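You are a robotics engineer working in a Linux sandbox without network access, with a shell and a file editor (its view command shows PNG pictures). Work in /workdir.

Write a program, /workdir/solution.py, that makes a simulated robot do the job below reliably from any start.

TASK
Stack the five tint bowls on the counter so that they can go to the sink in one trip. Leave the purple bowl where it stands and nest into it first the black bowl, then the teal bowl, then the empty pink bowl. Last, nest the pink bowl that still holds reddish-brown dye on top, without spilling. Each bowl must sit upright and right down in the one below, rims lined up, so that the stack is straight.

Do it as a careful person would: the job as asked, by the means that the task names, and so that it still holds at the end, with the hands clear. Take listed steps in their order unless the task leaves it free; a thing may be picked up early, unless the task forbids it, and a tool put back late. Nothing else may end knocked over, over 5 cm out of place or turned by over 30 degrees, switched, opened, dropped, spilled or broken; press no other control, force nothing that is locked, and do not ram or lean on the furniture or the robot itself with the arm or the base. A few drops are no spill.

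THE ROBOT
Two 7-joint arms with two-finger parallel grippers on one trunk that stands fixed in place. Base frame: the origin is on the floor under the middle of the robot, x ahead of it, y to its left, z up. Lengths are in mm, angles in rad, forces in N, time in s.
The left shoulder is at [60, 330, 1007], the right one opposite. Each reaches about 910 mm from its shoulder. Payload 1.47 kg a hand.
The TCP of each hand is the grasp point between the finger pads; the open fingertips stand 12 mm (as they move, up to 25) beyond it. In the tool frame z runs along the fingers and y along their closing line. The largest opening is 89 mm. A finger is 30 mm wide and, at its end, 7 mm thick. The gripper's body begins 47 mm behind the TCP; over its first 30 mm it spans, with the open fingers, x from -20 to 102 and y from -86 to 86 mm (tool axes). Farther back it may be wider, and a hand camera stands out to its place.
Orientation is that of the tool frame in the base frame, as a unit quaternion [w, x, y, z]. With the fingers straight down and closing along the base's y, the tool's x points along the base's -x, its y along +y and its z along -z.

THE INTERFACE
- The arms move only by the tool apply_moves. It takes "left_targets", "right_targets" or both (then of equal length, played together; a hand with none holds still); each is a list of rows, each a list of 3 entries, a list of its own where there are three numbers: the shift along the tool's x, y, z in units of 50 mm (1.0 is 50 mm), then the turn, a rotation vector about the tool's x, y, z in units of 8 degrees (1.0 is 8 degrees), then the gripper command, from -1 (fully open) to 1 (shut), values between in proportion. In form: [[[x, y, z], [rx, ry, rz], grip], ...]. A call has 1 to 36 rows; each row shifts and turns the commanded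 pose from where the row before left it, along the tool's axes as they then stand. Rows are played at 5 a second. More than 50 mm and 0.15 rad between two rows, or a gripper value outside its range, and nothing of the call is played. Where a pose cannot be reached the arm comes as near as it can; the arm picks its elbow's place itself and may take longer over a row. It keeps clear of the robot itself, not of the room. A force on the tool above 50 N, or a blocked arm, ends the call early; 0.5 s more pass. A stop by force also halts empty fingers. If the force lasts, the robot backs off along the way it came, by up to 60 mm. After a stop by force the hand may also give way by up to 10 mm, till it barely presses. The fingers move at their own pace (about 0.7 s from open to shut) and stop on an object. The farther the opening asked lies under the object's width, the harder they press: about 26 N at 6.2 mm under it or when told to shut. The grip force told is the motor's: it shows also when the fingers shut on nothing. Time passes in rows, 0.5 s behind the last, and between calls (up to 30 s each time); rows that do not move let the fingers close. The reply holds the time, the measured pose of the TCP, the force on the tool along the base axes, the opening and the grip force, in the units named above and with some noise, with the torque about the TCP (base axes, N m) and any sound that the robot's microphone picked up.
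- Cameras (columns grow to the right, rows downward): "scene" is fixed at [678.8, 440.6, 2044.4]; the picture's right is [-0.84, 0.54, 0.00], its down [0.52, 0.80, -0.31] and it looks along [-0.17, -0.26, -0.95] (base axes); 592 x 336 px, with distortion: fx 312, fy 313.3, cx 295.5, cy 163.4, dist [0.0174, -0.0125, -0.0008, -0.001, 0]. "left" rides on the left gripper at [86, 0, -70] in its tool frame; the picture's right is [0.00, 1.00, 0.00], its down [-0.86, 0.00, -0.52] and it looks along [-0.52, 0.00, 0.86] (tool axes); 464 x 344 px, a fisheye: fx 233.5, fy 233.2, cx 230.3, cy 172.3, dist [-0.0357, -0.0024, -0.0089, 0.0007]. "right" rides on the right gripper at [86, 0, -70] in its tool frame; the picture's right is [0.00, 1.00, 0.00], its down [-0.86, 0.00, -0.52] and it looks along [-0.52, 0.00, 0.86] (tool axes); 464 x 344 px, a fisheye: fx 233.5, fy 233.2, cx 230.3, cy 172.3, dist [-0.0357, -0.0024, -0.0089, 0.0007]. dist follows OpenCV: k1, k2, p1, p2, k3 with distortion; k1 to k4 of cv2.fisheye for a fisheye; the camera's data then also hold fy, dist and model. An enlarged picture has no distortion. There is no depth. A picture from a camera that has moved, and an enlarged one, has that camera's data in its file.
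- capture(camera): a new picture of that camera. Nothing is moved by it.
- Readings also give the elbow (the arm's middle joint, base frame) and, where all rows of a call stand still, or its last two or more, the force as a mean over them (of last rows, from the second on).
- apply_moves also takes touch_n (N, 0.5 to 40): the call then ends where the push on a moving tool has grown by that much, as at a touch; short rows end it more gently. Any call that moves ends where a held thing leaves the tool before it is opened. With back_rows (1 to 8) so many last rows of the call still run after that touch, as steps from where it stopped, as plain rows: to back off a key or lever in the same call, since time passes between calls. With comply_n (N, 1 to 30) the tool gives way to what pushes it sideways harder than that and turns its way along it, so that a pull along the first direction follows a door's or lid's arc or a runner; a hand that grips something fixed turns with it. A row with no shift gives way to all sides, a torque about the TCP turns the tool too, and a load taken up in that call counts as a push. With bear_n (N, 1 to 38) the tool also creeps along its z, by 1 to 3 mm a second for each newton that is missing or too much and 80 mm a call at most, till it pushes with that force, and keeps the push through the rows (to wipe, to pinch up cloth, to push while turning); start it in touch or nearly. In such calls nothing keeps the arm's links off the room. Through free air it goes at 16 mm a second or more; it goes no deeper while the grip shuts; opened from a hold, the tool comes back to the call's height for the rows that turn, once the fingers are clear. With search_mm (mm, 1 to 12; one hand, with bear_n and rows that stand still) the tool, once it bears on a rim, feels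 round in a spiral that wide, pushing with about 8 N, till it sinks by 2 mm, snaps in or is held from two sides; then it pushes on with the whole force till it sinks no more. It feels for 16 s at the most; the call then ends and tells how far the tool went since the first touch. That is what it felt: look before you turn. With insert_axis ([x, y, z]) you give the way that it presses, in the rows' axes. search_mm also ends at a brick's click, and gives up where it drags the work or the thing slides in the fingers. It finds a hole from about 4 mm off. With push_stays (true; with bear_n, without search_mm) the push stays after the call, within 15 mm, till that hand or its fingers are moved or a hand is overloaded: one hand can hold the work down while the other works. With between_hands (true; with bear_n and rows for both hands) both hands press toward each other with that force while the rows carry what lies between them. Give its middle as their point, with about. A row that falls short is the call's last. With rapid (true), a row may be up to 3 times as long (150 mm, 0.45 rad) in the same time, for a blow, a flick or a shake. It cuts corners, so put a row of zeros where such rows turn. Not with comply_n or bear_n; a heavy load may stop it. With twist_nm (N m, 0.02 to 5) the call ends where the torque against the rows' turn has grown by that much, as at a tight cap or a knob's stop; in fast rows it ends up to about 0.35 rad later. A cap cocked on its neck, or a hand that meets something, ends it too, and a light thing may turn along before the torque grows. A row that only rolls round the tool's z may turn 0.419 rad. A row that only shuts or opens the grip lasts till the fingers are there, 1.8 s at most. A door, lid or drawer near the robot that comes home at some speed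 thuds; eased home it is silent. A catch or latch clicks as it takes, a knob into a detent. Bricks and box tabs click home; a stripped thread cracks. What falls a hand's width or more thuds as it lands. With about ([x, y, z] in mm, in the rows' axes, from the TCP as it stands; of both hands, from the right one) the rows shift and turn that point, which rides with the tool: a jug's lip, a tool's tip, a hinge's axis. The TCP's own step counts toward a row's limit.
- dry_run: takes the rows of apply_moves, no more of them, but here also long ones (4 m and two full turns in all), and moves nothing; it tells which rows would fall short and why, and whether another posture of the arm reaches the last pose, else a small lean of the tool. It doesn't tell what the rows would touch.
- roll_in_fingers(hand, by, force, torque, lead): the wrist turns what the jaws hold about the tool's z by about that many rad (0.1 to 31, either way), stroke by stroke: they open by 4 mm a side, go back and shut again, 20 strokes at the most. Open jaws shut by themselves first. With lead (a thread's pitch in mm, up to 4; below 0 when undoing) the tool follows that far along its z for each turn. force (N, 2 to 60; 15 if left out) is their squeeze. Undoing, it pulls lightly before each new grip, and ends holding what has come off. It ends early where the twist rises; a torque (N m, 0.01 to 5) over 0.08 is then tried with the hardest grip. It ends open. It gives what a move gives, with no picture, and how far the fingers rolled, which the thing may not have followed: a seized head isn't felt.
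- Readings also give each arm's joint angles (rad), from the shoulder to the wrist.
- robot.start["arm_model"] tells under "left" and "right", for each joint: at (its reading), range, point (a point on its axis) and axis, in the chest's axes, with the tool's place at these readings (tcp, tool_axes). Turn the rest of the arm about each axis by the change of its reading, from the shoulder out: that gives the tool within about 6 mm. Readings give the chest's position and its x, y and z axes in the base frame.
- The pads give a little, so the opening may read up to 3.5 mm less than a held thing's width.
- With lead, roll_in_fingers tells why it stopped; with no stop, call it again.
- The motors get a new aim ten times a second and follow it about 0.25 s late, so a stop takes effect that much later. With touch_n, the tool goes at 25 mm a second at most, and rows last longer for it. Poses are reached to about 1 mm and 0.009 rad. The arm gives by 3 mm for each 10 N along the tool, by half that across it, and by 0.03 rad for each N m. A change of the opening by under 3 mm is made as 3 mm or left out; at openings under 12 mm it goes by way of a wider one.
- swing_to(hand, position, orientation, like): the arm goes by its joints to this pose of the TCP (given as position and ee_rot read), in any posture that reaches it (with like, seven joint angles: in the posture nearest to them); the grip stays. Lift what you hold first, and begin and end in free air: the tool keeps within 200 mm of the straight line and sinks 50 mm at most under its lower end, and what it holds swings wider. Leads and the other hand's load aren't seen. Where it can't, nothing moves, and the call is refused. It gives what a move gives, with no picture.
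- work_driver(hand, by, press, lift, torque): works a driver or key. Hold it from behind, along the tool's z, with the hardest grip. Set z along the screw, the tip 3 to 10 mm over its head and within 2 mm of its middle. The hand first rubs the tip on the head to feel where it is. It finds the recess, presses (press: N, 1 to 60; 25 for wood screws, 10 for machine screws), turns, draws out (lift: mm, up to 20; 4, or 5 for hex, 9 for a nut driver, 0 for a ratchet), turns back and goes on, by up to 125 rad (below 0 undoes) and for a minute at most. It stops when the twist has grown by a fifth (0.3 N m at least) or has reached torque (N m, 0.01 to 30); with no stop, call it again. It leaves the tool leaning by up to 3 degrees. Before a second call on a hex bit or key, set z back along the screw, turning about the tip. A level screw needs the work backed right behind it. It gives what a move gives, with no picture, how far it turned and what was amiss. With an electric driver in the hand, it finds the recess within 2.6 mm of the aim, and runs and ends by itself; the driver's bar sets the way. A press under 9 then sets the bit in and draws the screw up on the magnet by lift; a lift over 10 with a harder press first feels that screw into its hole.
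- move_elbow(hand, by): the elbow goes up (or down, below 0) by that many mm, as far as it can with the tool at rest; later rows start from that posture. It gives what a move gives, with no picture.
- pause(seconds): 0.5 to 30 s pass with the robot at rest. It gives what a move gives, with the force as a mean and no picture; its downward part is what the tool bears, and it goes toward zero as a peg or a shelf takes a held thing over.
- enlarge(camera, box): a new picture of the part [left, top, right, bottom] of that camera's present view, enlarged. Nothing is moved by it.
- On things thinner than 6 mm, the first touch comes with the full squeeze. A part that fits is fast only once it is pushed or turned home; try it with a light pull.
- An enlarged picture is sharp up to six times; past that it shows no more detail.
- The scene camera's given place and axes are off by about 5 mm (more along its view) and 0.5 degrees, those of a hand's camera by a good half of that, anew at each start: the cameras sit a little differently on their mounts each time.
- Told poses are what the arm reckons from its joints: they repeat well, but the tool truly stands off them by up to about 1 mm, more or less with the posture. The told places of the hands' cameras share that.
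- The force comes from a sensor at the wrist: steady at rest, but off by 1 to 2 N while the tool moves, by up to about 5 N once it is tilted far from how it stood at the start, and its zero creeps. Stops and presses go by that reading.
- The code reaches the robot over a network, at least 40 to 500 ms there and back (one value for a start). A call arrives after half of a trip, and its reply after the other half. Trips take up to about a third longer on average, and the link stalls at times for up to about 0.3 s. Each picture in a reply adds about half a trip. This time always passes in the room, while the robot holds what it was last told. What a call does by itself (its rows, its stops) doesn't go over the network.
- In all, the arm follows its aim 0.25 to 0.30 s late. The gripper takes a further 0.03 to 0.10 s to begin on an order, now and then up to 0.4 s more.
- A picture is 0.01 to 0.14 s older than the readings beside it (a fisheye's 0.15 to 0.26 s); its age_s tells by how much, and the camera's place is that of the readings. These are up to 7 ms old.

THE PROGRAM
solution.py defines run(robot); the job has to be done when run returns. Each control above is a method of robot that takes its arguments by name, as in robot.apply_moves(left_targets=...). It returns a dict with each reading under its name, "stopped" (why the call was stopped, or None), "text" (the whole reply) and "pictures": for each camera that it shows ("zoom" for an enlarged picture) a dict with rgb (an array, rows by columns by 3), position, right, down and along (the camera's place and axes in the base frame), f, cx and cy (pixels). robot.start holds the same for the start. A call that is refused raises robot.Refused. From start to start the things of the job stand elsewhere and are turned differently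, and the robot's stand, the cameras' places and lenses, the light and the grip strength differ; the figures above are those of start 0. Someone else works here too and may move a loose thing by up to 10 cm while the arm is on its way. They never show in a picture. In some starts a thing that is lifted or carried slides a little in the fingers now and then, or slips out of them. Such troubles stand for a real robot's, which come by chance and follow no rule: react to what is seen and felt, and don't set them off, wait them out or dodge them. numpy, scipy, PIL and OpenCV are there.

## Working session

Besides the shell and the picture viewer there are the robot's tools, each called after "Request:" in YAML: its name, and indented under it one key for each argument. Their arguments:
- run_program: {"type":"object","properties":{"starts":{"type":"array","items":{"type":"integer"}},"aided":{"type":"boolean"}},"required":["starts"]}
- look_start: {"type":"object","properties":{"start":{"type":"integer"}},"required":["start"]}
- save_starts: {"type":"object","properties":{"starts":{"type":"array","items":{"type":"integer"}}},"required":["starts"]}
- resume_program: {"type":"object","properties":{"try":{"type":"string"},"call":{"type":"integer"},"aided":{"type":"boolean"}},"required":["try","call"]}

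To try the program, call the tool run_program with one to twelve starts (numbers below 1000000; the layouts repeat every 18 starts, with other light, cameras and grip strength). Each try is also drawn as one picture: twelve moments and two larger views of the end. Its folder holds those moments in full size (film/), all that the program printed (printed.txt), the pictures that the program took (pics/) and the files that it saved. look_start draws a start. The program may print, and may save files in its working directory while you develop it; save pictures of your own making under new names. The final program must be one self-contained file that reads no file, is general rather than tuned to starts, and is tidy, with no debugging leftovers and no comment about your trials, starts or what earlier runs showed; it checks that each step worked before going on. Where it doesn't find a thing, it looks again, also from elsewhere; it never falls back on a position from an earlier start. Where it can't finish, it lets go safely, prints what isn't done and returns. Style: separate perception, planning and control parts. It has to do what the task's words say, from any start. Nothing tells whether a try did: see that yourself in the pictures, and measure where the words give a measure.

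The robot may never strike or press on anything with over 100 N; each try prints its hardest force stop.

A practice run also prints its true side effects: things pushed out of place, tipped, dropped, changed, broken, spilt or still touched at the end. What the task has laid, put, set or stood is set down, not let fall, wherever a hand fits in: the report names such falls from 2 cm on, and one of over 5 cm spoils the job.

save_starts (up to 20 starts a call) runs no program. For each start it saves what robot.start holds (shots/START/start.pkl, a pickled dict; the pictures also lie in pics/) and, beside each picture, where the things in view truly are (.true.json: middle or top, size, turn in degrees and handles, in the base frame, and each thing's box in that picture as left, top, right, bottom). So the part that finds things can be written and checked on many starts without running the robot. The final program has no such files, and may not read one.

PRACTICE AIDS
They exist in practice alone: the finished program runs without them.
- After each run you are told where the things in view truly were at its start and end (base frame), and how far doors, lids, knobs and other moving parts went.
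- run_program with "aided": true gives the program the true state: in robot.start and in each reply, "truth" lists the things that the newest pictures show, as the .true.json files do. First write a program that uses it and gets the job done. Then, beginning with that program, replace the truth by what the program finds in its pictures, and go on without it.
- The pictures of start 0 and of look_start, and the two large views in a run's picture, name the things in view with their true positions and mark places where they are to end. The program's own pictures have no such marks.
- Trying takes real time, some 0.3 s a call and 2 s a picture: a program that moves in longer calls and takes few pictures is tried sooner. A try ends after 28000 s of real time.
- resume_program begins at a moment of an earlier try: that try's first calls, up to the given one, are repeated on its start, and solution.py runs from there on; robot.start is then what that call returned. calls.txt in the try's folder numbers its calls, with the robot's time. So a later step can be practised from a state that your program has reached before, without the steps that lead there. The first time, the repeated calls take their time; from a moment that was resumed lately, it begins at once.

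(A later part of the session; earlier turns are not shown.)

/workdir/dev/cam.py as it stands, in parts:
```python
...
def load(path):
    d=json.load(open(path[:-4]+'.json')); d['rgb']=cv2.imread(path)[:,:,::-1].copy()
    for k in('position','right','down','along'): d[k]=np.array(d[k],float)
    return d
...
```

```bash
cd /workdir; sed -n '1,/===== dye/p' runs/004_start0/printed.txt | cut -c1-220
```

```text
===== black
left t 19.4 -> [565.  307.  977.3] err [0.9 0.1 0.8] 0.38 F [-0.3, 0.1, 0.4] T [-0.02, -0.02, -0.01] gap 29.6 0.1  []
    open black in tool [-0.6 46.2 61.8] yaw -88 tilt 0 [905.0, 966.0] gap 29.6 t 19.4
left t 21.2 -> [565.  307.  977.3] err [-0.4  0.   0.2] 0.19 F [-0.3, 0.4, 1.1] T [0.05, -0.11, 0.02] gap 7.2 26.3  []
    shut black in tool [-0.  49.6 62.3] yaw -86 tilt 1 [904.0, 968.0] gap 7.2 t 21.2
    lift black in tool [ 0.4 49.3 61.7] yaw -87 tilt 1 [918.0, 982.0] gap 7.2 t 22.3
left t 24.0 -> [ 565.   307.  1052.3] err [-0.1 -0.1  0.4] 0.06 F [-0.2, 0.2, -0.5] T [-0.04, -0.01, -0.02] gap 7.2 25.9  []
    high black in tool [-0.1 49.3 62.4] yaw -86 tilt 1 [979.0, 1043.0] gap 7.2 t 24.0
    carry black in tool [ 0.7 49.6 63.2] yaw -86 tilt 1 [978.0, 1043.0] gap 7.2 t 25.5
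    carry black in tool [ 0.5 49.6 62.2] yaw -86 tilt 1 [979.0, 1043.0] gap 7.2 t 27.1
    carry black in tool [ 0.1 49.2 62.5] yaw -87 tilt 1 [978.0, 1042.0] gap 7.2 t 28.7
    carry black in tool [ 0.6 49.4 63.1] yaw -87 tilt 1 [979.0, 1043.0] gap 7.2 t 29.9
left t 31.4 -> [ 628.1  144.4 1003.3] err [-0.5  0.2 -0.2] 0.45 F [-0.2, -0.4, -0.3] T [0.05, 0.01, 0.02] gap 7.2 25.7  []
    near black in tool [ 0.5 49.3 63.4] yaw -87 tilt 1 [927.0, 993.0] gap 7.2 t 31.4
left t 34.3 -> [628.1 144.4 989.3] err [ 0.5 -0.5  4.6] 0.23 F [-0.1, -0.1, -0.2] T [0.01, 0.03, -0.01] gap 7.2 25.7 stopped in row 11 (left hand): the force on the tool changed by as much as was asked; the commanded pos
    touch black in tool [ 0.6 49.3 62.4] yaw -87 tilt 1 [921.0, 984.0] gap 7.2 t 34.3
left t 35.9 -> [628.6 143.9 993.9] err [0.  0.1 1. ] 0.23 F [-0.1, -0.2, 0.0] T [0.03, -0.02, 0.01] gap 20.4 0.0  []
    let go black in tool [ 0.5 49.  63.4] yaw -87 tilt 1 [919.0, 984.0] gap 20.4 t 35.9
    away black in tool [  0.7  49.3 113.5] yaw -87 tilt 1 [919.0, 984.0] gap 20.4 t 37.4
===== teal
right t 59.3 -> [ 497.3 -132.5  977.3] err [-0.3  1.  -0.1] 0.37 F [0.0, 0.1, -0.2] T [0.0, 0.0, 0.0] gap 29.6 0.1  []
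    open teal in tool [  0.8 -47.1  61.4] yaw 80 tilt 0 [905.0, 966.0] gap 29.6 t 59.3
right t 61.1 -> [ 497.3 -132.5  977.3] err [ 0.8 -0.4  0.3] 0.27 F [0.2, 0.0, 0.3] T [0.01, -0.11, -0.01] gap 5.6 24.6  []
    shut teal in tool [  2.5 -48.6  61.7] yaw 78 tilt 1 [903.0, 969.0] gap 5.6 t 61.1
    lift teal in tool [  2.5 -48.8  62.3] yaw 78 tilt 1 [917.0, 983.0] gap 5.6 t 62.2
right t 63.9 -> [ 497.3 -132.5 1068.3] err [-0.6  0.5  0.6] 0.1 F [0.0, 0.2, -0.7] T [-0.02, 0.02, 0.0] gap 4.4 23.5  []
    high teal in tool [  2.6 -48.4  62.3] yaw 75 tilt 2 [992.0, 1061.0] gap 4.4 t 63.9
    carry teal in tool [  2.1 -48.2  62.9] yaw 74 tilt 2 [992.0, 1060.0] gap 4.4 t 65.8
    carry teal in tool [  2.4 -48.3  63. ] yaw 75 tilt 3 [990.0, 1060.0] gap 4.4 t 67.8
    carry teal in tool [  3.3 -48.3  63.3] yaw 74 tilt 2 [990.0, 1060.0] gap 4.4 t 69.8
    carry teal in tool [  2.  -47.9  63.3] yaw 74 tilt 2 [990.0, 1060.0] gap 4.4 t 71.0
right t 72.5 -> [ 639.7   85.8 1019.3] err [ 0.3 -0.3  0.2] 0.07 F [-0.1, 0.3, -0.5] T [-0.05, 0.02, -0.02] gap 4.4 23.7  []
    near teal in tool [  2.2 -48.4  62.7] yaw 74 tilt 2 [942.0, 1012.0] gap 4.4 t 72.5
right t 75.8 -> [ 639.7   85.8 1005.3] err [-0.1  0.3  2.5] 0.16 F [-0.1, 0.3, 0.4] T [0.01, -0.01, 0.01] gap 4.4 23.8 stopped in row 13 (right hand): the force on the tool changed by as much as was asked; the commanded 
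    touch teal in tool [  2.2 -49.1  62.3] yaw 74 tilt 2 [931.0, 1000.0] gap 4.4 t 75.8
right t 77.5 -> [ 639.6   86.1 1007.8] err [0. 0. 0.] 0.16 F [0.1, 0.1, 0.0] T [0.0, 0.01, 0.0] gap 20.0 0.0  []
    let go teal in tool [  2.5 -49.   62.3] yaw 75 tilt 2 [931.0, 1000.0] gap 20.0 t 77.5
    away teal in tool [  2.4 -48.9 112.7] yaw 75 tilt 2 [931.0, 1000.0] gap 20.0 t 79.0
===== pink
left t 91.3 -> [537.6 500.6 977.3] err [0.4 0.4 0.9] 0.39 F [-0.1, -0.4, 0.0] T [0.04, -0.02, 0.01] gap 30.4 0.1  []
    open pink in tool [-0.6 46.5 62.1] yaw -28 tilt 0 [905.0, 966.0] gap 30.4 t 91.3
left t 93.2 -> [537.6 500.6 977.3] err [-0.1 -0.3  0.1] 0.27 F [0.1, 0.3, 1.1] T [-0.02, -0.14, 0.02] gap 4.8 23.9  []
    shut pink in tool [-3.2 49.9 60.8] yaw -32 tilt 1 [904.0, 970.0] gap 4.8 t 93.2
    lift pink in tool [-2.6 49.7 61.6] yaw -31 tilt 2 [917.0, 983.0] gap 4.8 t 94.3
left t 96.2 -> [ 537.6  500.6 1084.3] err [-0.7  0.6  0.3] 0.43 F [-0.1, 0.0, -0.5] T [-0.02, 0.0, -0.01] gap 4.8 24.7  []
    high pink in tool [-2.9 48.8 61.5] yaw -32 tilt 1 [1011.0, 1077.0] gap 4.8 t 96.2
left t 98.0 -> [ 565.9  382.6 1084.3] err [-0.6  4.4 -0.3] 0.94 F [-0.2, 0.3, 0.0] T [-0.05, -0.02, -0.03] gap 0.0 18.7 stopped in row 7 (left hand): the held thing left the tool; the commanded pose is now the measured o
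    carry pink in tool [ 49.7   2.8 159. ] yaw -24 tilt 0 [905.0, 966.0] gap 0.0 t 98.0
    carry pink in tool [181.7 -49.3 139.9] yaw -11 tilt 0 [905.0, 966.0] gap 0.0 t 100.3
    carry pink in tool [ 280.9 -153.4  103. ] yaw 2 tilt 0 [905.0, 966.0] gap 0.0 t 102.7
    carry pink in tool [ 281.8 -155.6  100.6] yaw 2 tilt 0 [905.0, 966.0] gap 0.0 t 103.9
left t 105.5 -> [ 632.6  143.3 1035.3] err [ 0.3  0.5 -0.2] 0.21 F [-0.3, -0.1, 0.3] T [0.02, -0.05, 0.0] gap 0.0 18.6  []
    near pink in tool [ 280.6 -138.8   54.9] yaw 2 tilt 0 [905.0, 966.0] gap 0.0 t 105.5
left t 108.8 -> [ 632.6  143.3 1021.3] err [ 0.5  0.1 -0.4] 0.28 F [-0.2, -0.1, 0.2] T [-0.01, 0.01, -0.01] gap 0.0 19.0  []
    touch pink in tool [ 281.9 -131.9   41.8] yaw 2 tilt 0 [905.0, 966.0] gap 0.0 t 108.8
left t 110.5 -> [ 633.1  143.4 1020.9] err [ 0.  -0.1 -0.1] 0.28 F [0.0, 0.1, -0.2] T [-0.02, -0.01, -0.01] gap 20.0 0.1  []
    let go pink in tool [ 282.  -131.9   41.7] yaw 2 tilt 0 [905.0, 966.0] gap 20.0 t 110.5
    away pink in tool [ 280.2 -133.6   93.6] yaw 2 tilt 0 [905.0, 966.0] gap 20.0 t 112.0
===== dye
```

View /workdir/runs/004_start0/film.png

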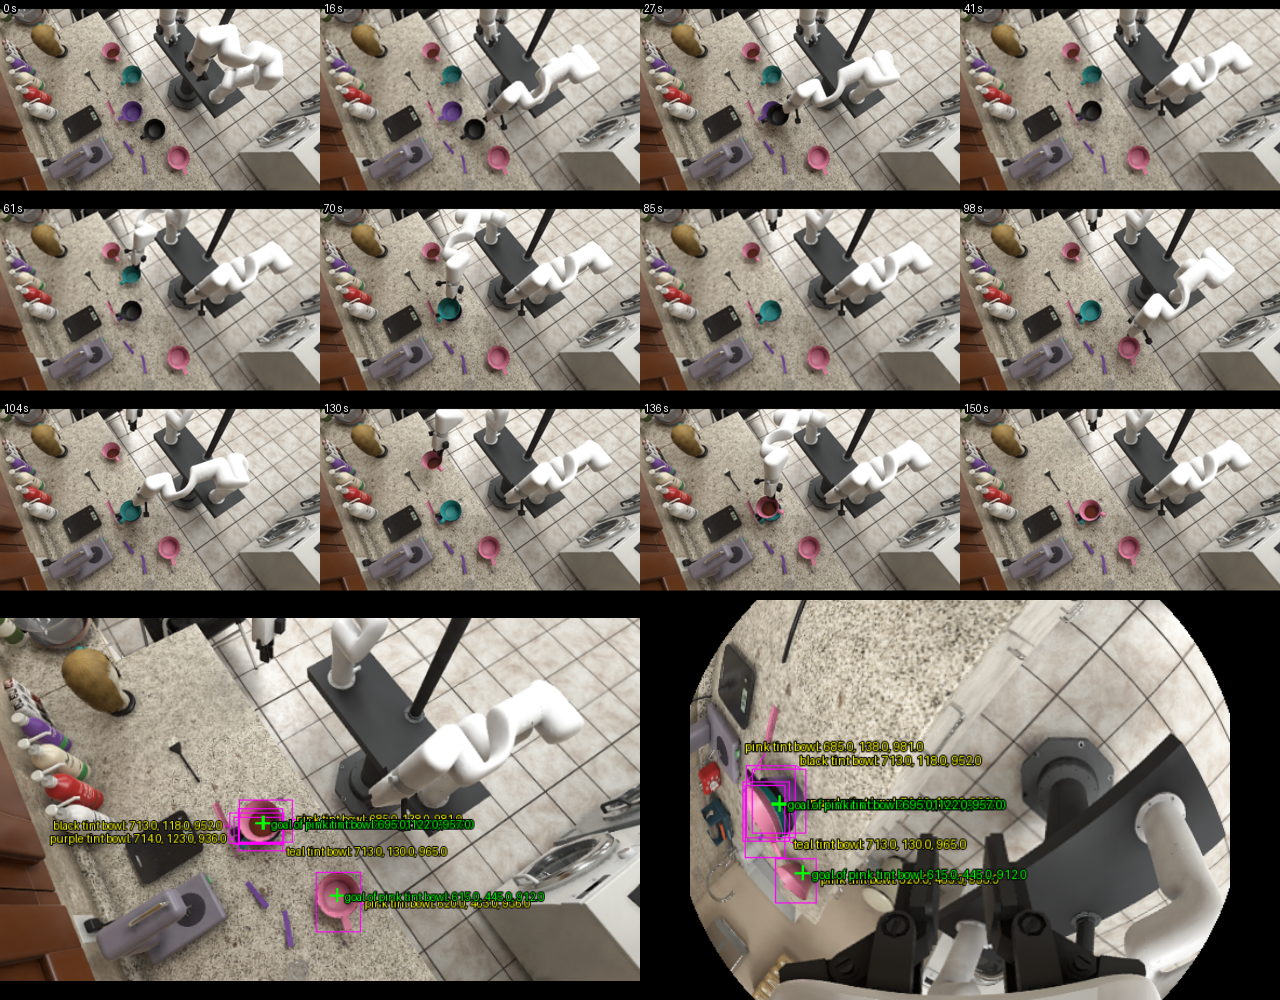

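```bash
cd /workdir; cat > dev/p0_geometry.py <<'EOF'
"""Nest four tint bowls into the purple one.

Each bowl is carried by its handle.  A bowl whose handle is out of reach is first
taken by its wall and turned on the spot.  Lengths are in mm, angles in rad.
"""
from dataclasses import dataclass, replace

import cv2
import numpy as np
from scipy.optimize import least_squares
from scipy.spatial.transform import Rotation

# ======================================================================
# Geometry
# ======================================================================

UP = np.array([0.0, 0.0, 1.0])
DEG = np.pi / 180

# A bowl's frame: origin in the middle of its foot, x along the handle, z up its axis.
RIM_RADIUS = 64.5
FOOT_RADIUS = 44.0
HEIGHT = 61.0
WALL_SLOPE = 20 * DEG
HANDLE_END = 102.0
HANDLE_WIDTH = 24.0
HANDLE_TOP = 57.0
NEST_STEP = 15.0

FINGERTIP = 25.0
FULL_GAP = 88.8


def wrap(angle):
    return (angle + np.pi) % (2 * np.pi) - np.pi


def unit(angle):
    return np.array([np.cos(angle), np.sin(angle), 0.0])


def bearing(vector):
    return np.arctan2(vector[1], vector[0])


def rotation(vector):
    return Rotation.from_rotvec(vector).as_matrix()


def rotation_vector(matrix):
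    return Rotation.from_matrix(matrix).as_rotvec()


def flat_distance(a, b):
    return float(np.hypot(a[0] - b[0], a[1] - b[1]))


class Pose:
    """A frame: its origin p, and its axes as the columns of R."""

    def __init__(self, p, R):
        self.p = np.array(p, float)
        self.R = np.array(R, float)

    @staticmethod
    def upright(p, heading):
        return Pose(p, rotation(heading * UP))

    def __matmul__(self, other):
        return Pose(self.apply(other.p), self.R @ other.R)

    def inverse(self):
        return Pose(-self.R.T @ self.p, self.R.T)

    def apply(self, points):
        return np.asarray(points, float) @ self.R.T + self.p

    def shifted(self, by):
        return Pose(self.p + by, self.R)

    def raised(self, by):
        return self.shifted(by * UP)

    def backed(self, by):
        return self.shifted(-by * self.R[:, 2])

    def toward(self, other, share):
        turn = rotation_vector(self.R.T @ other.R)
        return Pose(self.p + share * (other.p - self.p), self.R @ rotation(share * turn))

    def distance(self, other):
        return float(np.linalg.norm(other.p - self.p))

    def angle(self, other):
        return float(np.linalg.norm(rotation_vector(self.R.T @ other.R)))

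    @property
    def heading(self):
        return bearing(self.R[:, 0])

    @property
    def tilt(self):
        return float(np.arccos(np.clip(self.R[2, 2], -1, 1)))


def tool_axes(heading, lean):
    """Fingers down, camera side toward the heading, fingertips leaning that way too."""
    return rotation(heading * UP) @ np.diag([1.0, -1.0, -1.0]) @ rotation([0, lean, 0])

EOF
cat > dev/p2_planning.py <<'EOF'

# ======================================================================
# Planning
# ======================================================================

SHOULDERS = {"left": np.array([60.0, 330.0, 1007.0]), "right": np.array([60.0, -330.0, 1007.0])}
WRIST_BEHIND_TCP = 247.0
WRIST_OFFSET = 76.0
WRIST_REACH = 640.0
WRIST_TURN = 165 * DEG

OPEN_FOR_HANDLE = 52.0
OPEN_TO_RELEASE = 38.0
OPEN_FOR_WALL = 32.0
APPROACH = 45.0
CARRY_HEIGHT = 22.0
TURN_HEIGHT = 5.0
CLEARANCE = 12.0
HANDLE_STAGGER = 44 * DEG


def handle_grip(lean):
    """The tool in a bowl's frame, with the pads on the two sides of the handle."""
    R = tool_axes(np.pi, lean)
    tips = np.array([RIM_RADIUS + 6 + 15 * np.cos(lean), 0.0, HANDLE_TOP - 14])
    return Pose(tips - FINGERTIP * R[:, 2], R)


def wall_grip(at, camera_side):
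    """The tool in a bowl's frame, pinching the wall at that angle from the handle."""
    z = -(np.sin(WALL_SLOPE) * unit(at) + np.cos(WALL_SLOPE) * UP)
    x = camera_side * unit(at + np.pi / 2)
    rim = (RIM_RADIUS - 3.5) * unit(at) + HEIGHT * UP
    return Pose(rim + (26 - FINGERTIP) * z, np.column_stack([x, np.cross(z, x), z]))


def hand_points(gap):
    """Points on the outside of the hand, in the tool frame."""
    half = gap / 2
    points = [(x, s * y, z) for x in (-15, 0, 15) for s in (-1, 1)
              for y, z in ((half, FINGERTIP), (half + 8, FINGERTIP), (half + 14, 0), (half + 32, -25))]
    points += [(x, y, -47) for x in (-20, 20) for y in np.linspace(-half - 42, half + 42, 5)]
    points += [(x, y, -47) for x in (60, 102) for y in (-35, 0, 35)]
    points += [(*(55 * unit(a))[:2], z) for a in np.arange(8) * np.pi / 4 for z in (-77, -120, -170)]
    return np.array(points, float)


def handle_points():
    return np.array([(r, y, HANDLE_TOP - 8) for r in (72, 87, HANDLE_END)
                     for y in (-HANDLE_WIDTH / 2, HANDLE_WIDTH / 2)])


def bowl_points():
    rings = [((FOOT_RADIUS + s * (RIM_RADIUS - FOOT_RADIUS)) * unit(a) + s * HEIGHT * UP)
             for s in (0, 0.33, 0.67, 1) for a in np.arange(20) * np.pi / 10]
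    return np.vstack([rings, handle_points(), np.zeros((1, 3))])


def overlap(points, bowls, margin):
    """How far the points would have to rise to keep that margin from all these bowls."""
    rise = -np.inf
    for bowl in bowls:
        x, y, z = bowl.inverse().apply(points).T
        for near, top in (
                (np.hypot(x, y) < RIM_RADIUS + margin, HEIGHT),
                ((x > 0) & (x < HANDLE_END + margin) & (abs(y) < HANDLE_WIDTH / 2 + margin), HANDLE_TOP)):
            if near.any():
                rise = max(rise, top + margin - z[near].min())
    return rise


def wrist_turn(side, tool):
    return wrap(tool.heading - bearing(tool.p - SHOULDERS[side]))


def spare_reach(side, tool):
    """How much farther the arm could stretch in this pose; below zero it can't take it."""
    if abs(wrist_turn(side, tool)) > WRIST_TURN:
        return -100.0
    z = tool.R[:, 2]
    arm = tool.p - WRIST_BEHIND_TCP * z - SHOULDERS[side]
    across = arm - (arm @ z) * z
    return WRIST_REACH - np.linalg.norm(arm - WRIST_OFFSET * across / np.linalg.norm(across))


def facing(side, place):
    """The direction from a place to that arm's shoulder."""
    return bearing(SHOULDERS[side] - place)


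def grip_is_free(side, tool, gap, others):
    poses = (tool, tool.backed(APPROACH), tool.backed(APPROACH).raised(30))
    return (all(spare_reach(side, pose) > 0 for pose in poses)
            and all(overlap(pose.apply(hand_points(gap)), others, 6.0) <= 0 for pose in poses))


def nest_heading(side, grip, stack, others):
    """The best direction for the handle of the next bowl in the stack, and its cost."""
    top = stack[-1]
    options = []
    for offset in np.arange(-72, 73, 6) * DEG:
        heading = facing(side, top.p) + offset
        if abs(wrap(heading - top.heading)) < HANDLE_STAGGER:
            continue
        tool = Pose.upright(top.p + NEST_STEP * UP, heading) @ grip
        spare = min(spare_reach(side, tool), spare_reach(side, tool.raised(HEIGHT + CLEARANCE)))
        if spare > 0 and grip_is_free(side, tool, OPEN_TO_RELEASE, others):
            crowded = sum(abs(wrap(heading - low.heading)) < HANDLE_STAGGER for low in stack[-2:-1])
            options.append((abs(offset) / DEG + 25 * crowded + max(0, 30 - spare), heading))
    return min(options, default=None)


def carry_path(start, goal, grip, obstacles, counter):
    """Poses of a bowl from start to above goal: low over the counter, and up where it must."""
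    points = np.vstack([bowl_points(), grip.apply(hand_points(HANDLE_WIDTH))])
    turn = wrap(goal.heading - np.pi) - wrap(start.heading - np.pi)
    count = int(max(flat_distance(start.p, goal.p) / 8, abs(turn) / (4 * DEG))) + 2
    path = []
    for share in np.linspace(0, 1, count):
        place = start.p + share * (goal.p - start.p)
        pose = Pose.upright([*place[:2], counter + CARRY_HEIGHT], start.heading + share * turn)
        path.append(pose.raised(max(0, overlap(pose.apply(points), obstacles, CLEARANCE))))
    heights = np.array([pose.p[2] for pose in path])
    ramp = 10.0 * abs(np.arange(count)[:, None] - np.arange(count))
    return [pose.raised(z - pose.p[2]) for pose, z in zip(path, (heights - ramp).max(axis=1))]


@dataclass
class Pick:
    side: str
    grip: Pose
    cost: float


def plan_pick(side, bowl, stack, others, nests=None):
    """A grip on the handle with which that arm can both take and nest the bowl, or None."""
    away = abs(wrap(bowl.heading - np.pi))
    if away > 115 * DEG:
        return None
    nests = {} if nests is None else nests
    picks = []
    for lean in (40, 30, 50, 20):
        grip = handle_grip(lean * DEG)
        tool = bowl @ grip
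        if not grip_is_free(side, tool, OPEN_FOR_HANDLE, stack + others):
            continue
        if lean not in nests:
            nests[lean] = nest_heading(side, grip, stack, others)
        if nests[lean] is not None:
            tight = max(0, 30 - spare_reach(side, tool.raised(60)))
            picks.append(Pick(side, grip, 2 * abs(lean - 40) + tight + 0.3 * nests[lean][0]))
    return min(picks, key=lambda pick: pick.cost, default=None)


@dataclass
class Turn:
    side: str
    grip: Pose
    angle: float
    cost: float


def plan_turn(side, bowl, stack, others):
    """A pinch of the wall and a turn on the spot that bring the handle toward the robot, or None."""
    step = 10 * DEG
    obstacles = stack + others

    def turned(angle):
        return Pose.upright(bowl.p, bowl.heading + angle)

    steps = range(-36, 37)
    sweep = {k: overlap(turned(k * step).apply(handle_points()), obstacles, 4.0) <= 0 for k in steps}
    front = round(wrap(facing(side, bowl.p) - bowl.heading) / step)
    places = range(front - 9, front + 10)
    free = {(k, camera): grip_is_free(side, bowl @ wall_grip(k * step, camera), OPEN_FOR_WALL, obstacles)
            for k in places for camera in (-1, 1)}
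    nests = {}
    ends = {}
    turns = []
    for first, camera in free:
        if abs(wrap(first * step)) < 34 * DEG:
            continue
        for way in (-1, 1):
            count = 0
            while free.get((first + count, camera)) and (count == 0 or sweep[count]):
                if count:
                    if count not in ends:
                        pick = plan_pick(side, turned(count * step), stack, others, nests)
                        ends[count] = 200 if pick is None else pick.cost
                    left = abs(front - count) if abs(front - count) < 18 or not sweep[count + way] else 36 - abs(front - count)
                    swing = max(abs(first - front), abs(first + count - front))
                    cost = ends[count] + 6 * left + 3 * swing + abs(count)
                    turns.append(Turn(side, wall_grip(first * step, camera), count * step, cost))
                count += way
    return min(turns, key=lambda turn: turn.cost, default=None)


def view_pose(target, heading, lean, distance):
    """The tool pose from which the hand's camera has the target in the clear part of its picture."""
    R = tool_axes(heading, lean)
    sight = np.array([-np.sin(22 * DEG), 0.0, np.cos(22 * DEG)])
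    return Pose(target - R @ (np.array([86.0, 0.0, -70.0]) + distance * sight), R)


def park_pose(side, stack_foot):
    """Out of the other arm's way, with the camera on the stack."""
    outward = 1 if side == "left" else -1
    place = np.array([440.0, stack_foot[1] + outward * 420, stack_foot[2] + 220])
    return Pose(place, tool_axes(bearing(stack_foot - place) + outward * 25 * DEG, 55 * DEG))

EOF
cat > dev/p3_arm.py <<'EOF'

# ======================================================================
# Control
# ======================================================================

ROW_TIME = 0.2
MAX_ROWS = 36


class Trouble(Exception):
    """A step didn't work; the scene has to be looked at afresh."""


class Arm:
    """One arm: plays paths of tool poses and keeps its latest readings."""

    def __init__(self, robot, side):
        self.robot = robot
        self.side = side
        self.command = -1.0
        self.read(robot.start)

    def read(self, reply):
        w, x, y, z = reply[self.side + "_ee_rot"]
        self.pose = Pose(reply[self.side + "_position"], Rotation.from_quat([x, y, z, w]).as_matrix())
        self.gap = reply[self.side + "_finger_gap"]
        self.force = np.array(reply[self.side + "_force"], float)
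        self.last_joint = reply[self.side + "_joint angles"][6]
        self.stopped = reply.get("stopped")

    def play(self, poses, **options):
        rows, last = [], self.pose
        for pose in poses:
            step = last.inverse() @ pose
            rows.append([(step.p / 50).tolist(), (rotation_vector(step.R) / (8 * DEG)).tolist(), self.command])
            last = pose
        self.read(self.robot.apply_moves(**{self.side + "_targets": rows}, **options))

    def follow(self, path, speed=160.0, rate=0.5):
        """Go along the path with a gentle start and stop."""
        path = [self.pose] + list(path)
        times = np.cumsum([0] + [max(a.distance(b) / speed, a.angle(b) / rate, 1e-6)
                                 for a, b in zip(path, path[1:])])
        rows = int(1.5 * times[-1] / ROW_TIME) + 2
        calls = -(-rows // (MAX_ROWS - 1))
        shares = np.linspace(0, 1, max(2, -(-rows // calls)) + 1)[1:]
        for call in range(calls):
            at = (call + shares ** 2 * (3 - 2 * shares)) * times[-1] / calls
            poses = []
            for index in np.interp(at, times, np.arange(len(path))):
                low = min(int(index), len(path) - 2)
                poses.append(path[low].toward(path[low + 1], index - low))
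            self.play(poses + poses[-1:])
            if self.stopped:
                raise Trouble(f"the {self.side} arm was stopped: {self.stopped}")
        if self.pose.distance(path[-1]) > 12 or self.pose.angle(path[-1]) > 5 * DEG:
            raise Trouble(f"the {self.side} arm fell short of its aim")

    def move(self, goal, speed=160.0):
        self.follow([goal], speed)

    def settle(self, goal):
        """Take out what is left of the error after a move."""
        if self.pose.distance(goal) > 0.8 or self.pose.angle(goal) > 0.25 * DEG:
            self.move(goal, 40.0)

    def travel(self, goal, safe_height):
        """Take the empty hand to a pose, no lower than the safe height on the way."""
        start = self.pose
        shoulder = SHOULDERS[self.side]
        wound = bearing(start.p - shoulder) + self.last_joint * (1 if self.side == "left" else -1)
        first = wound + wrap(start.heading - wound)
        last = bearing(goal.p - shoulder) + wrist_turn(self.side, goal)
        leans = [Pose(pose.p, rotation(-pose.heading * UP) @ pose.R) for pose in (start, goal)]
        path = []
        for share in np.linspace(0, 1, 25):
            lean = leans[0].toward(leans[1], share)
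            pose = Pose(lean.p, rotation((first + share * (last - first)) * UP) @ lean.R)
            path.append(pose.raised(max(0, safe_height - pose.p[2])))
        self.follow(path + [goal], 220.0)

    def set_gap(self, gap):
        self.command = float(np.clip(1 - 2 * gap / FULL_GAP, -1, 1))
        self.play([self.pose] * 3)

    def lower(self, goal, force):
        """Creep to the goal; True if a touch ended the move."""
        count = int(np.clip(self.pose.distance(goal) / 1.5, 2, MAX_ROWS))
        self.play([self.pose.toward(goal, share) for share in np.linspace(0, 1, count + 1)[1:]], touch_n=force)
        return self.stopped is not None

EOF
cat > dev/aided_job.py <<'EOF'
import pickle
LOG=[]
class Truth:
    def __init__(s,robot):
        s.robot=robot; s.b={}; s.held=None; s.n=0
    def look(s,cam='scene'):
        r=s.robot.capture(camera=cam); s.clock=r.get('clock'); out={}; s.info={}
        for t in r['truth']:
            if 'centre' in t and t['name'].endswith('tint bowl'):
                c=np.array(t['centre'])-18.5*unit(t['yaw']*DEG)-31*UP; n=t['name'].split()[0]
                if n=='pink' and 'dye' in s.b:
                    if np.linalg.norm(c-s.b['dye'].p)<np.linalg.norm(c-s.b['pink'].p): n='dye'
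                elif n=='pink' and c[1]<0: n='dye'
                out[n]=Pose.upright(c,t['yaw']*DEG); s.info[n]=(t['tilt'],t['foot_top_z'])
        for t in r['truth']:
            if t['name']=='purple tint bowl' and 'top' in t: out['purple']=Pose.upright(np.array(t['top'])-4*UP,t['yaw']*DEG)
        for n,v in out.items():
            if n in s.b and n!=s.held and v.distance(s.b[n])>8: print('!!MOVED',n,s.b[n].p.round(),v.p.round(),round(s.b[n].heading/DEG),round(v.heading/DEG),'t',s.clock,s.tag)
        s.b.update(out)
        LOG.append(dict(cam=cam,tag=s.tag,held=s.held,pic=r['pictures'][cam],truth=r['truth'],bowls={n:(v.p,v.heading) for n,v in s.b.items()},info=s.info,hands={a:(r.get(a+'_position'),r.get(a+'_ee_rot')) for a in('left','right')}))
        return out
def run(robot):
    try: job(robot)
    finally: pickle.dump(LOG,open('log.pkl','wb'))
def job(robot):
    arms={s:Arm(robot,s) for s in('left','right')}
    T=Truth(robot); T.tag='start'; T.look()
    for A in arms.values():
        A.move(Pose([340,SHOULDERS[A.side][1],1200],A.pose.R))
    for A in arms.values():
        A.travel(park_pose(A.side,T.b['purple'].p),1100)
    stack=['purple']
    def inhand(A,n,tag):
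        T.tag=tag; o=T.look(A.side)
        if n in o:
            h=A.pose.inverse()@o[n]; print('   ',tag,n,'in tool',h.p.round(1),T.info.get(n),'gap',A.gap,'F',A.force,'t',T.clock)
        else: print('   ',tag,n,'not seen')
    for n,side,other in [('black','left','right'),('teal','right','left'),('pink','left','right'),('dye','right','left')]:
        A=arms[side]; print('=====',n)
        for attempt in range(7):
          try:
            T.held=None; T.tag='survey'; T.look()
            bowl=T.b[n]; S=[T.b[k] for k in stack]; O=[v for k,v in T.b.items() if k not in stack and k!=n]
            safe=S[-1].p[2]+HEIGHT+60
            plan=plan_pick(side,bowl,S,O) or plan_turn(side,bowl,S,O)
            if plan is None: print('NO PLAN'); return
            turn=isinstance(plan,Turn); print(type(plan).__name__,round(bowl.heading/DEG),round(getattr(plan,'angle',0)/DEG),round(plan.cost),plan.grip.p.round())
            tool=bowl@plan.grip
            A.command=1-2*(OPEN_FOR_WALL if turn else OPEN_FOR_HANDLE)/FULL_GAP
            A.travel(tool.backed(APPROACH),safe); T.tag='pregrasp'; T.look(side)
            if T.b[n].distance(bowl)>3: continue
            A.move(tool,60); inhand(A,n,'open')
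            if T.b[n].distance(bowl)>5: A.move(tool.backed(APPROACH)); continue
            T.held=n; A.set_gap(0); inhand(A,n,'shut')
            if turn:
                A.move(tool.raised(TURN_HEIGHT),40)
                A.follow([Pose.upright(bowl.p+TURN_HEIGHT*UP,bowl.heading+a)@plan.grip for a in np.linspace(0,plan.angle,30)],100,0.45); inhand(A,n,'turned')
                A.lower(A.pose.raised(-TURN_HEIGHT),2.5); A.set_gap(OPEN_FOR_WALL); A.move(A.pose.backed(APPROACH)); inhand(A,n,'left')
                continue
            A.move(tool.raised(CARRY_HEIGHT),60); inhand(A,n,'lifted')
            for it in range(3):
                S=[T.b[k] for k in stack]; O=[v for k,v in T.b.items() if k not in stack and k!=n]
                seat=Pose.upright(S[-1].p+NEST_STEP*UP,nest_heading(side,plan.grip,S,O)[1])
                path=carry_path(A.pose@plan.grip.inverse(),seat,plan.grip,S+O,905)
                far=[p for p in path if flat_distance(p.p,seat.p)>160]
                if len(far)>1:
                    A.follow([p@plan.grip for p in far],110,0.4); T.b[n]=far[-1]; inhand(A,n,'beside')
                A.follow([p@plan.grip for p in path[len(far):]],110,0.4); T.b[n]=path[-1]; inhand(A,n,'above'); T.look(other)
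                if flat_distance(T.b[stack[-1]].p,seat.p)<4: break
            A.move((seat@plan.grip).raised(9),60); A.settle((seat@plan.grip).raised(9)); inhand(A,n,'near')
            t=A.lower((seat@plan.grip).raised(-8),3); print('    touch',t,(A.pose.p-(seat@plan.grip).p).round(1)); inhand(A,n,'touch')
            A.set_gap(OPEN_TO_RELEASE); A.move(A.pose.backed(APPROACH),80); inhand(A,n,'left'); T.look(other)
            stack.append(n); T.held=None
            print('  STACK',[(k,(T.b[k].p-T.b['purple'].p).round(1).tolist(),T.info.get(k,[0])[0]) for k in stack])
            A.travel(park_pose(side,T.b['purple'].p),safe+20)
            break
          except Trouble as e:
            print('!!TROUBLE',e,'gap',A.gap,A.pose.p,T.tag); T.tag='trouble'; T.look(side); T.look(); print('   ',T.b[n].p,T.info.get(n))
            A.set_gap(40); A.move(A.pose.raised(60))
    T.tag='end'; T.look()
EOF
cat dev/p0_geometry.py dev/p2_planning.py dev/p3_arm.py dev/aided_job.py > solution.py
cat > dev/t_plan.py <<'EOF'
import json,time,sys
sys.path.insert(0,'.')
from solution import *
for s in range(18):
    b={}
    for t in json.load(open(f'shots/{s}/pics/000_scene.true.json'))['things']:
        if 'centre' in t and t['name'].endswith('tint bowl'):
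            c=np.array(t['centre'])-18.5*unit(t['yaw']*DEG)-31*UP; n=t['name'].split()[0]
            if n=='pink' and c[1]<0: n='dye'
            b[n]=Pose.upright(c,t['yaw']*DEG)
        if t['name']=='purple tint bowl' and 'top' in t: b['purple']=Pose.upright(np.array(t['top'])-4*UP,t['yaw']*DEG)
    st=['purple']; out=[]; t0=time.time()
    for n,side in [('black','left'),('teal','right'),('pink','left'),('dye','right')]:
        o=f'{n} {b[n].heading/DEG:.0f}:'
        for i in range(4):
            S=[b[k] for k in st]; O=[v for k,v in b.items() if k not in st and k!=n]
            p=plan_pick(side,b[n],S,O)
            if p:
                h=nest_heading(side,p.grip,S,O)[1]; o+=f' pick{np.degrees(np.arccos(-p.grip.R[2,2])):.0f}>{h/DEG%360:.0f}'
                seat=Pose.upright(S[-1].p+15*UP,h); m=min(spare_reach(side,q@p.grip) for q in carry_path(b[n],seat,p.grip,S+O,905)); o+=f'({m:.0f})'
                b[n]=seat; st.append(n); break
            p=plan_turn(side,b[n],S,O)
            if not p: o+=' NONE'; break
            o+=f' turn{p.angle/DEG:.0f}'; b[n]=Pose.upright(b[n].p,b[n].heading+p.angle)
        out.append(o)
    print(s,' | '.join(out),round(time.time()-t0,1))
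EOF
python3 dev/t_plan.py
```

```text
0 black 0: turn160 pick40>162(251) | teal 14: turn-150 pick40>216(141) | pink 82: turn120 pick40>162(237) | dye 92: pick40>216(113) 0.9
1 black -86: turn-100 pick40>156(220) | teal -136: pick40>211(172) | pink -44: turn-120 pick40>156(207) | dye -88: pick20>211(36) 0.6
2 black 0: turn150 pick40>157(194) | teal -10: turn-150 pick40>210(147) | pink 139: pick40>157(119) | dye -107: pick40>210(62) 0.6
3 black 99: pick40>151(114) | teal -23: turn-150 pick40>205(199) | pink -72: pick40>151(74) | dye -34: turn-150 pick40>205(185) 0.6
4 black -2: turn150 pick40>159(159) | teal 0: turn-140 pick40>208(114) | pink -46: turn-120 pick40>159(147) | dye 166: pick40>208(102) 0.7
5 black 36: turn140 pick40>155(174) | teal 165: pick40>207(153) | pink 77: turn120 pick40>155(162) | dye -25: turn-160 pick40>207(140) 0.8
6 black -94: turn-90 pick40>136(109) | teal -175: pick40>226(66) | pink 99: pick20>160(28) | dye -163: pick40>208(71) 0.3
7 black 0: turn160 pick40>153(182) | teal 0: turn-160 pick40>207(176) | pink 174: pick40>153(170) | dye -161: pick40>207(163) 0.6
8 black 0: turn140 pick40>161(152) | teal 70: turn130 pick40>209(85) | pink -45: turn-120 pick40>161(140) | dye -156: pick40>209(74) 0.6
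9 black -1: turn-150 pick40>154(165) | teal -74: turn-90 pick40>206(162) | pink -70: turn-100 pick40>154(153) | dye 85: turn80 pick40>206(150) 0.9
10 black 77: pick30>156(39) | teal -111: pick40>211(179) | pink 0: turn-150 pick40>156(214) | dye 95: pick40>211(134) 0.4
11 black 0: turn160 pick40>153(193) | teal 104: pick40>207(26) | pink 90: pick20>153(27) | dye -42: turn-150 pick40>207(174) 0.6
12 black 6: turn140 pick40>161(199) | teal -73: turn-90 pick40>212(119) | pink 125: pick40>161(85) | dye -36: turn-140 pick40>212(108) 0.7
13 black 0: turn150 pick40>164(210) | teal -3: turn-150 pick40>214(100) | pink 45: turn150 pick40>164(197) | dye -148: pick40>214(88) 0.8
14 black -11: turn160 pick40>152(181) | teal -167: pick40>209(136) | pink -81: pick40>158(87) | dye -162: pick40>209(124) 0.4
15 black 19: turn150 pick40>151(283) | teal 0: turn-150 pick40>213(249) | pink 66: turn130 pick40>151(268) | dye -90: pick40>213(77) 0.9
16 black 164: pick40>150(255) | teal -1: turn-160 pick40>210(248) | pink -101: pick40>150(175) | dye -118: pick40>210(157) 0.5
17 black 16: turn150 pick40>153(199) | teal 10: turn-160 pick40>207(190) | pink 101: pick40>153(54) | dye -180: pick40>207(177) 0.6
```

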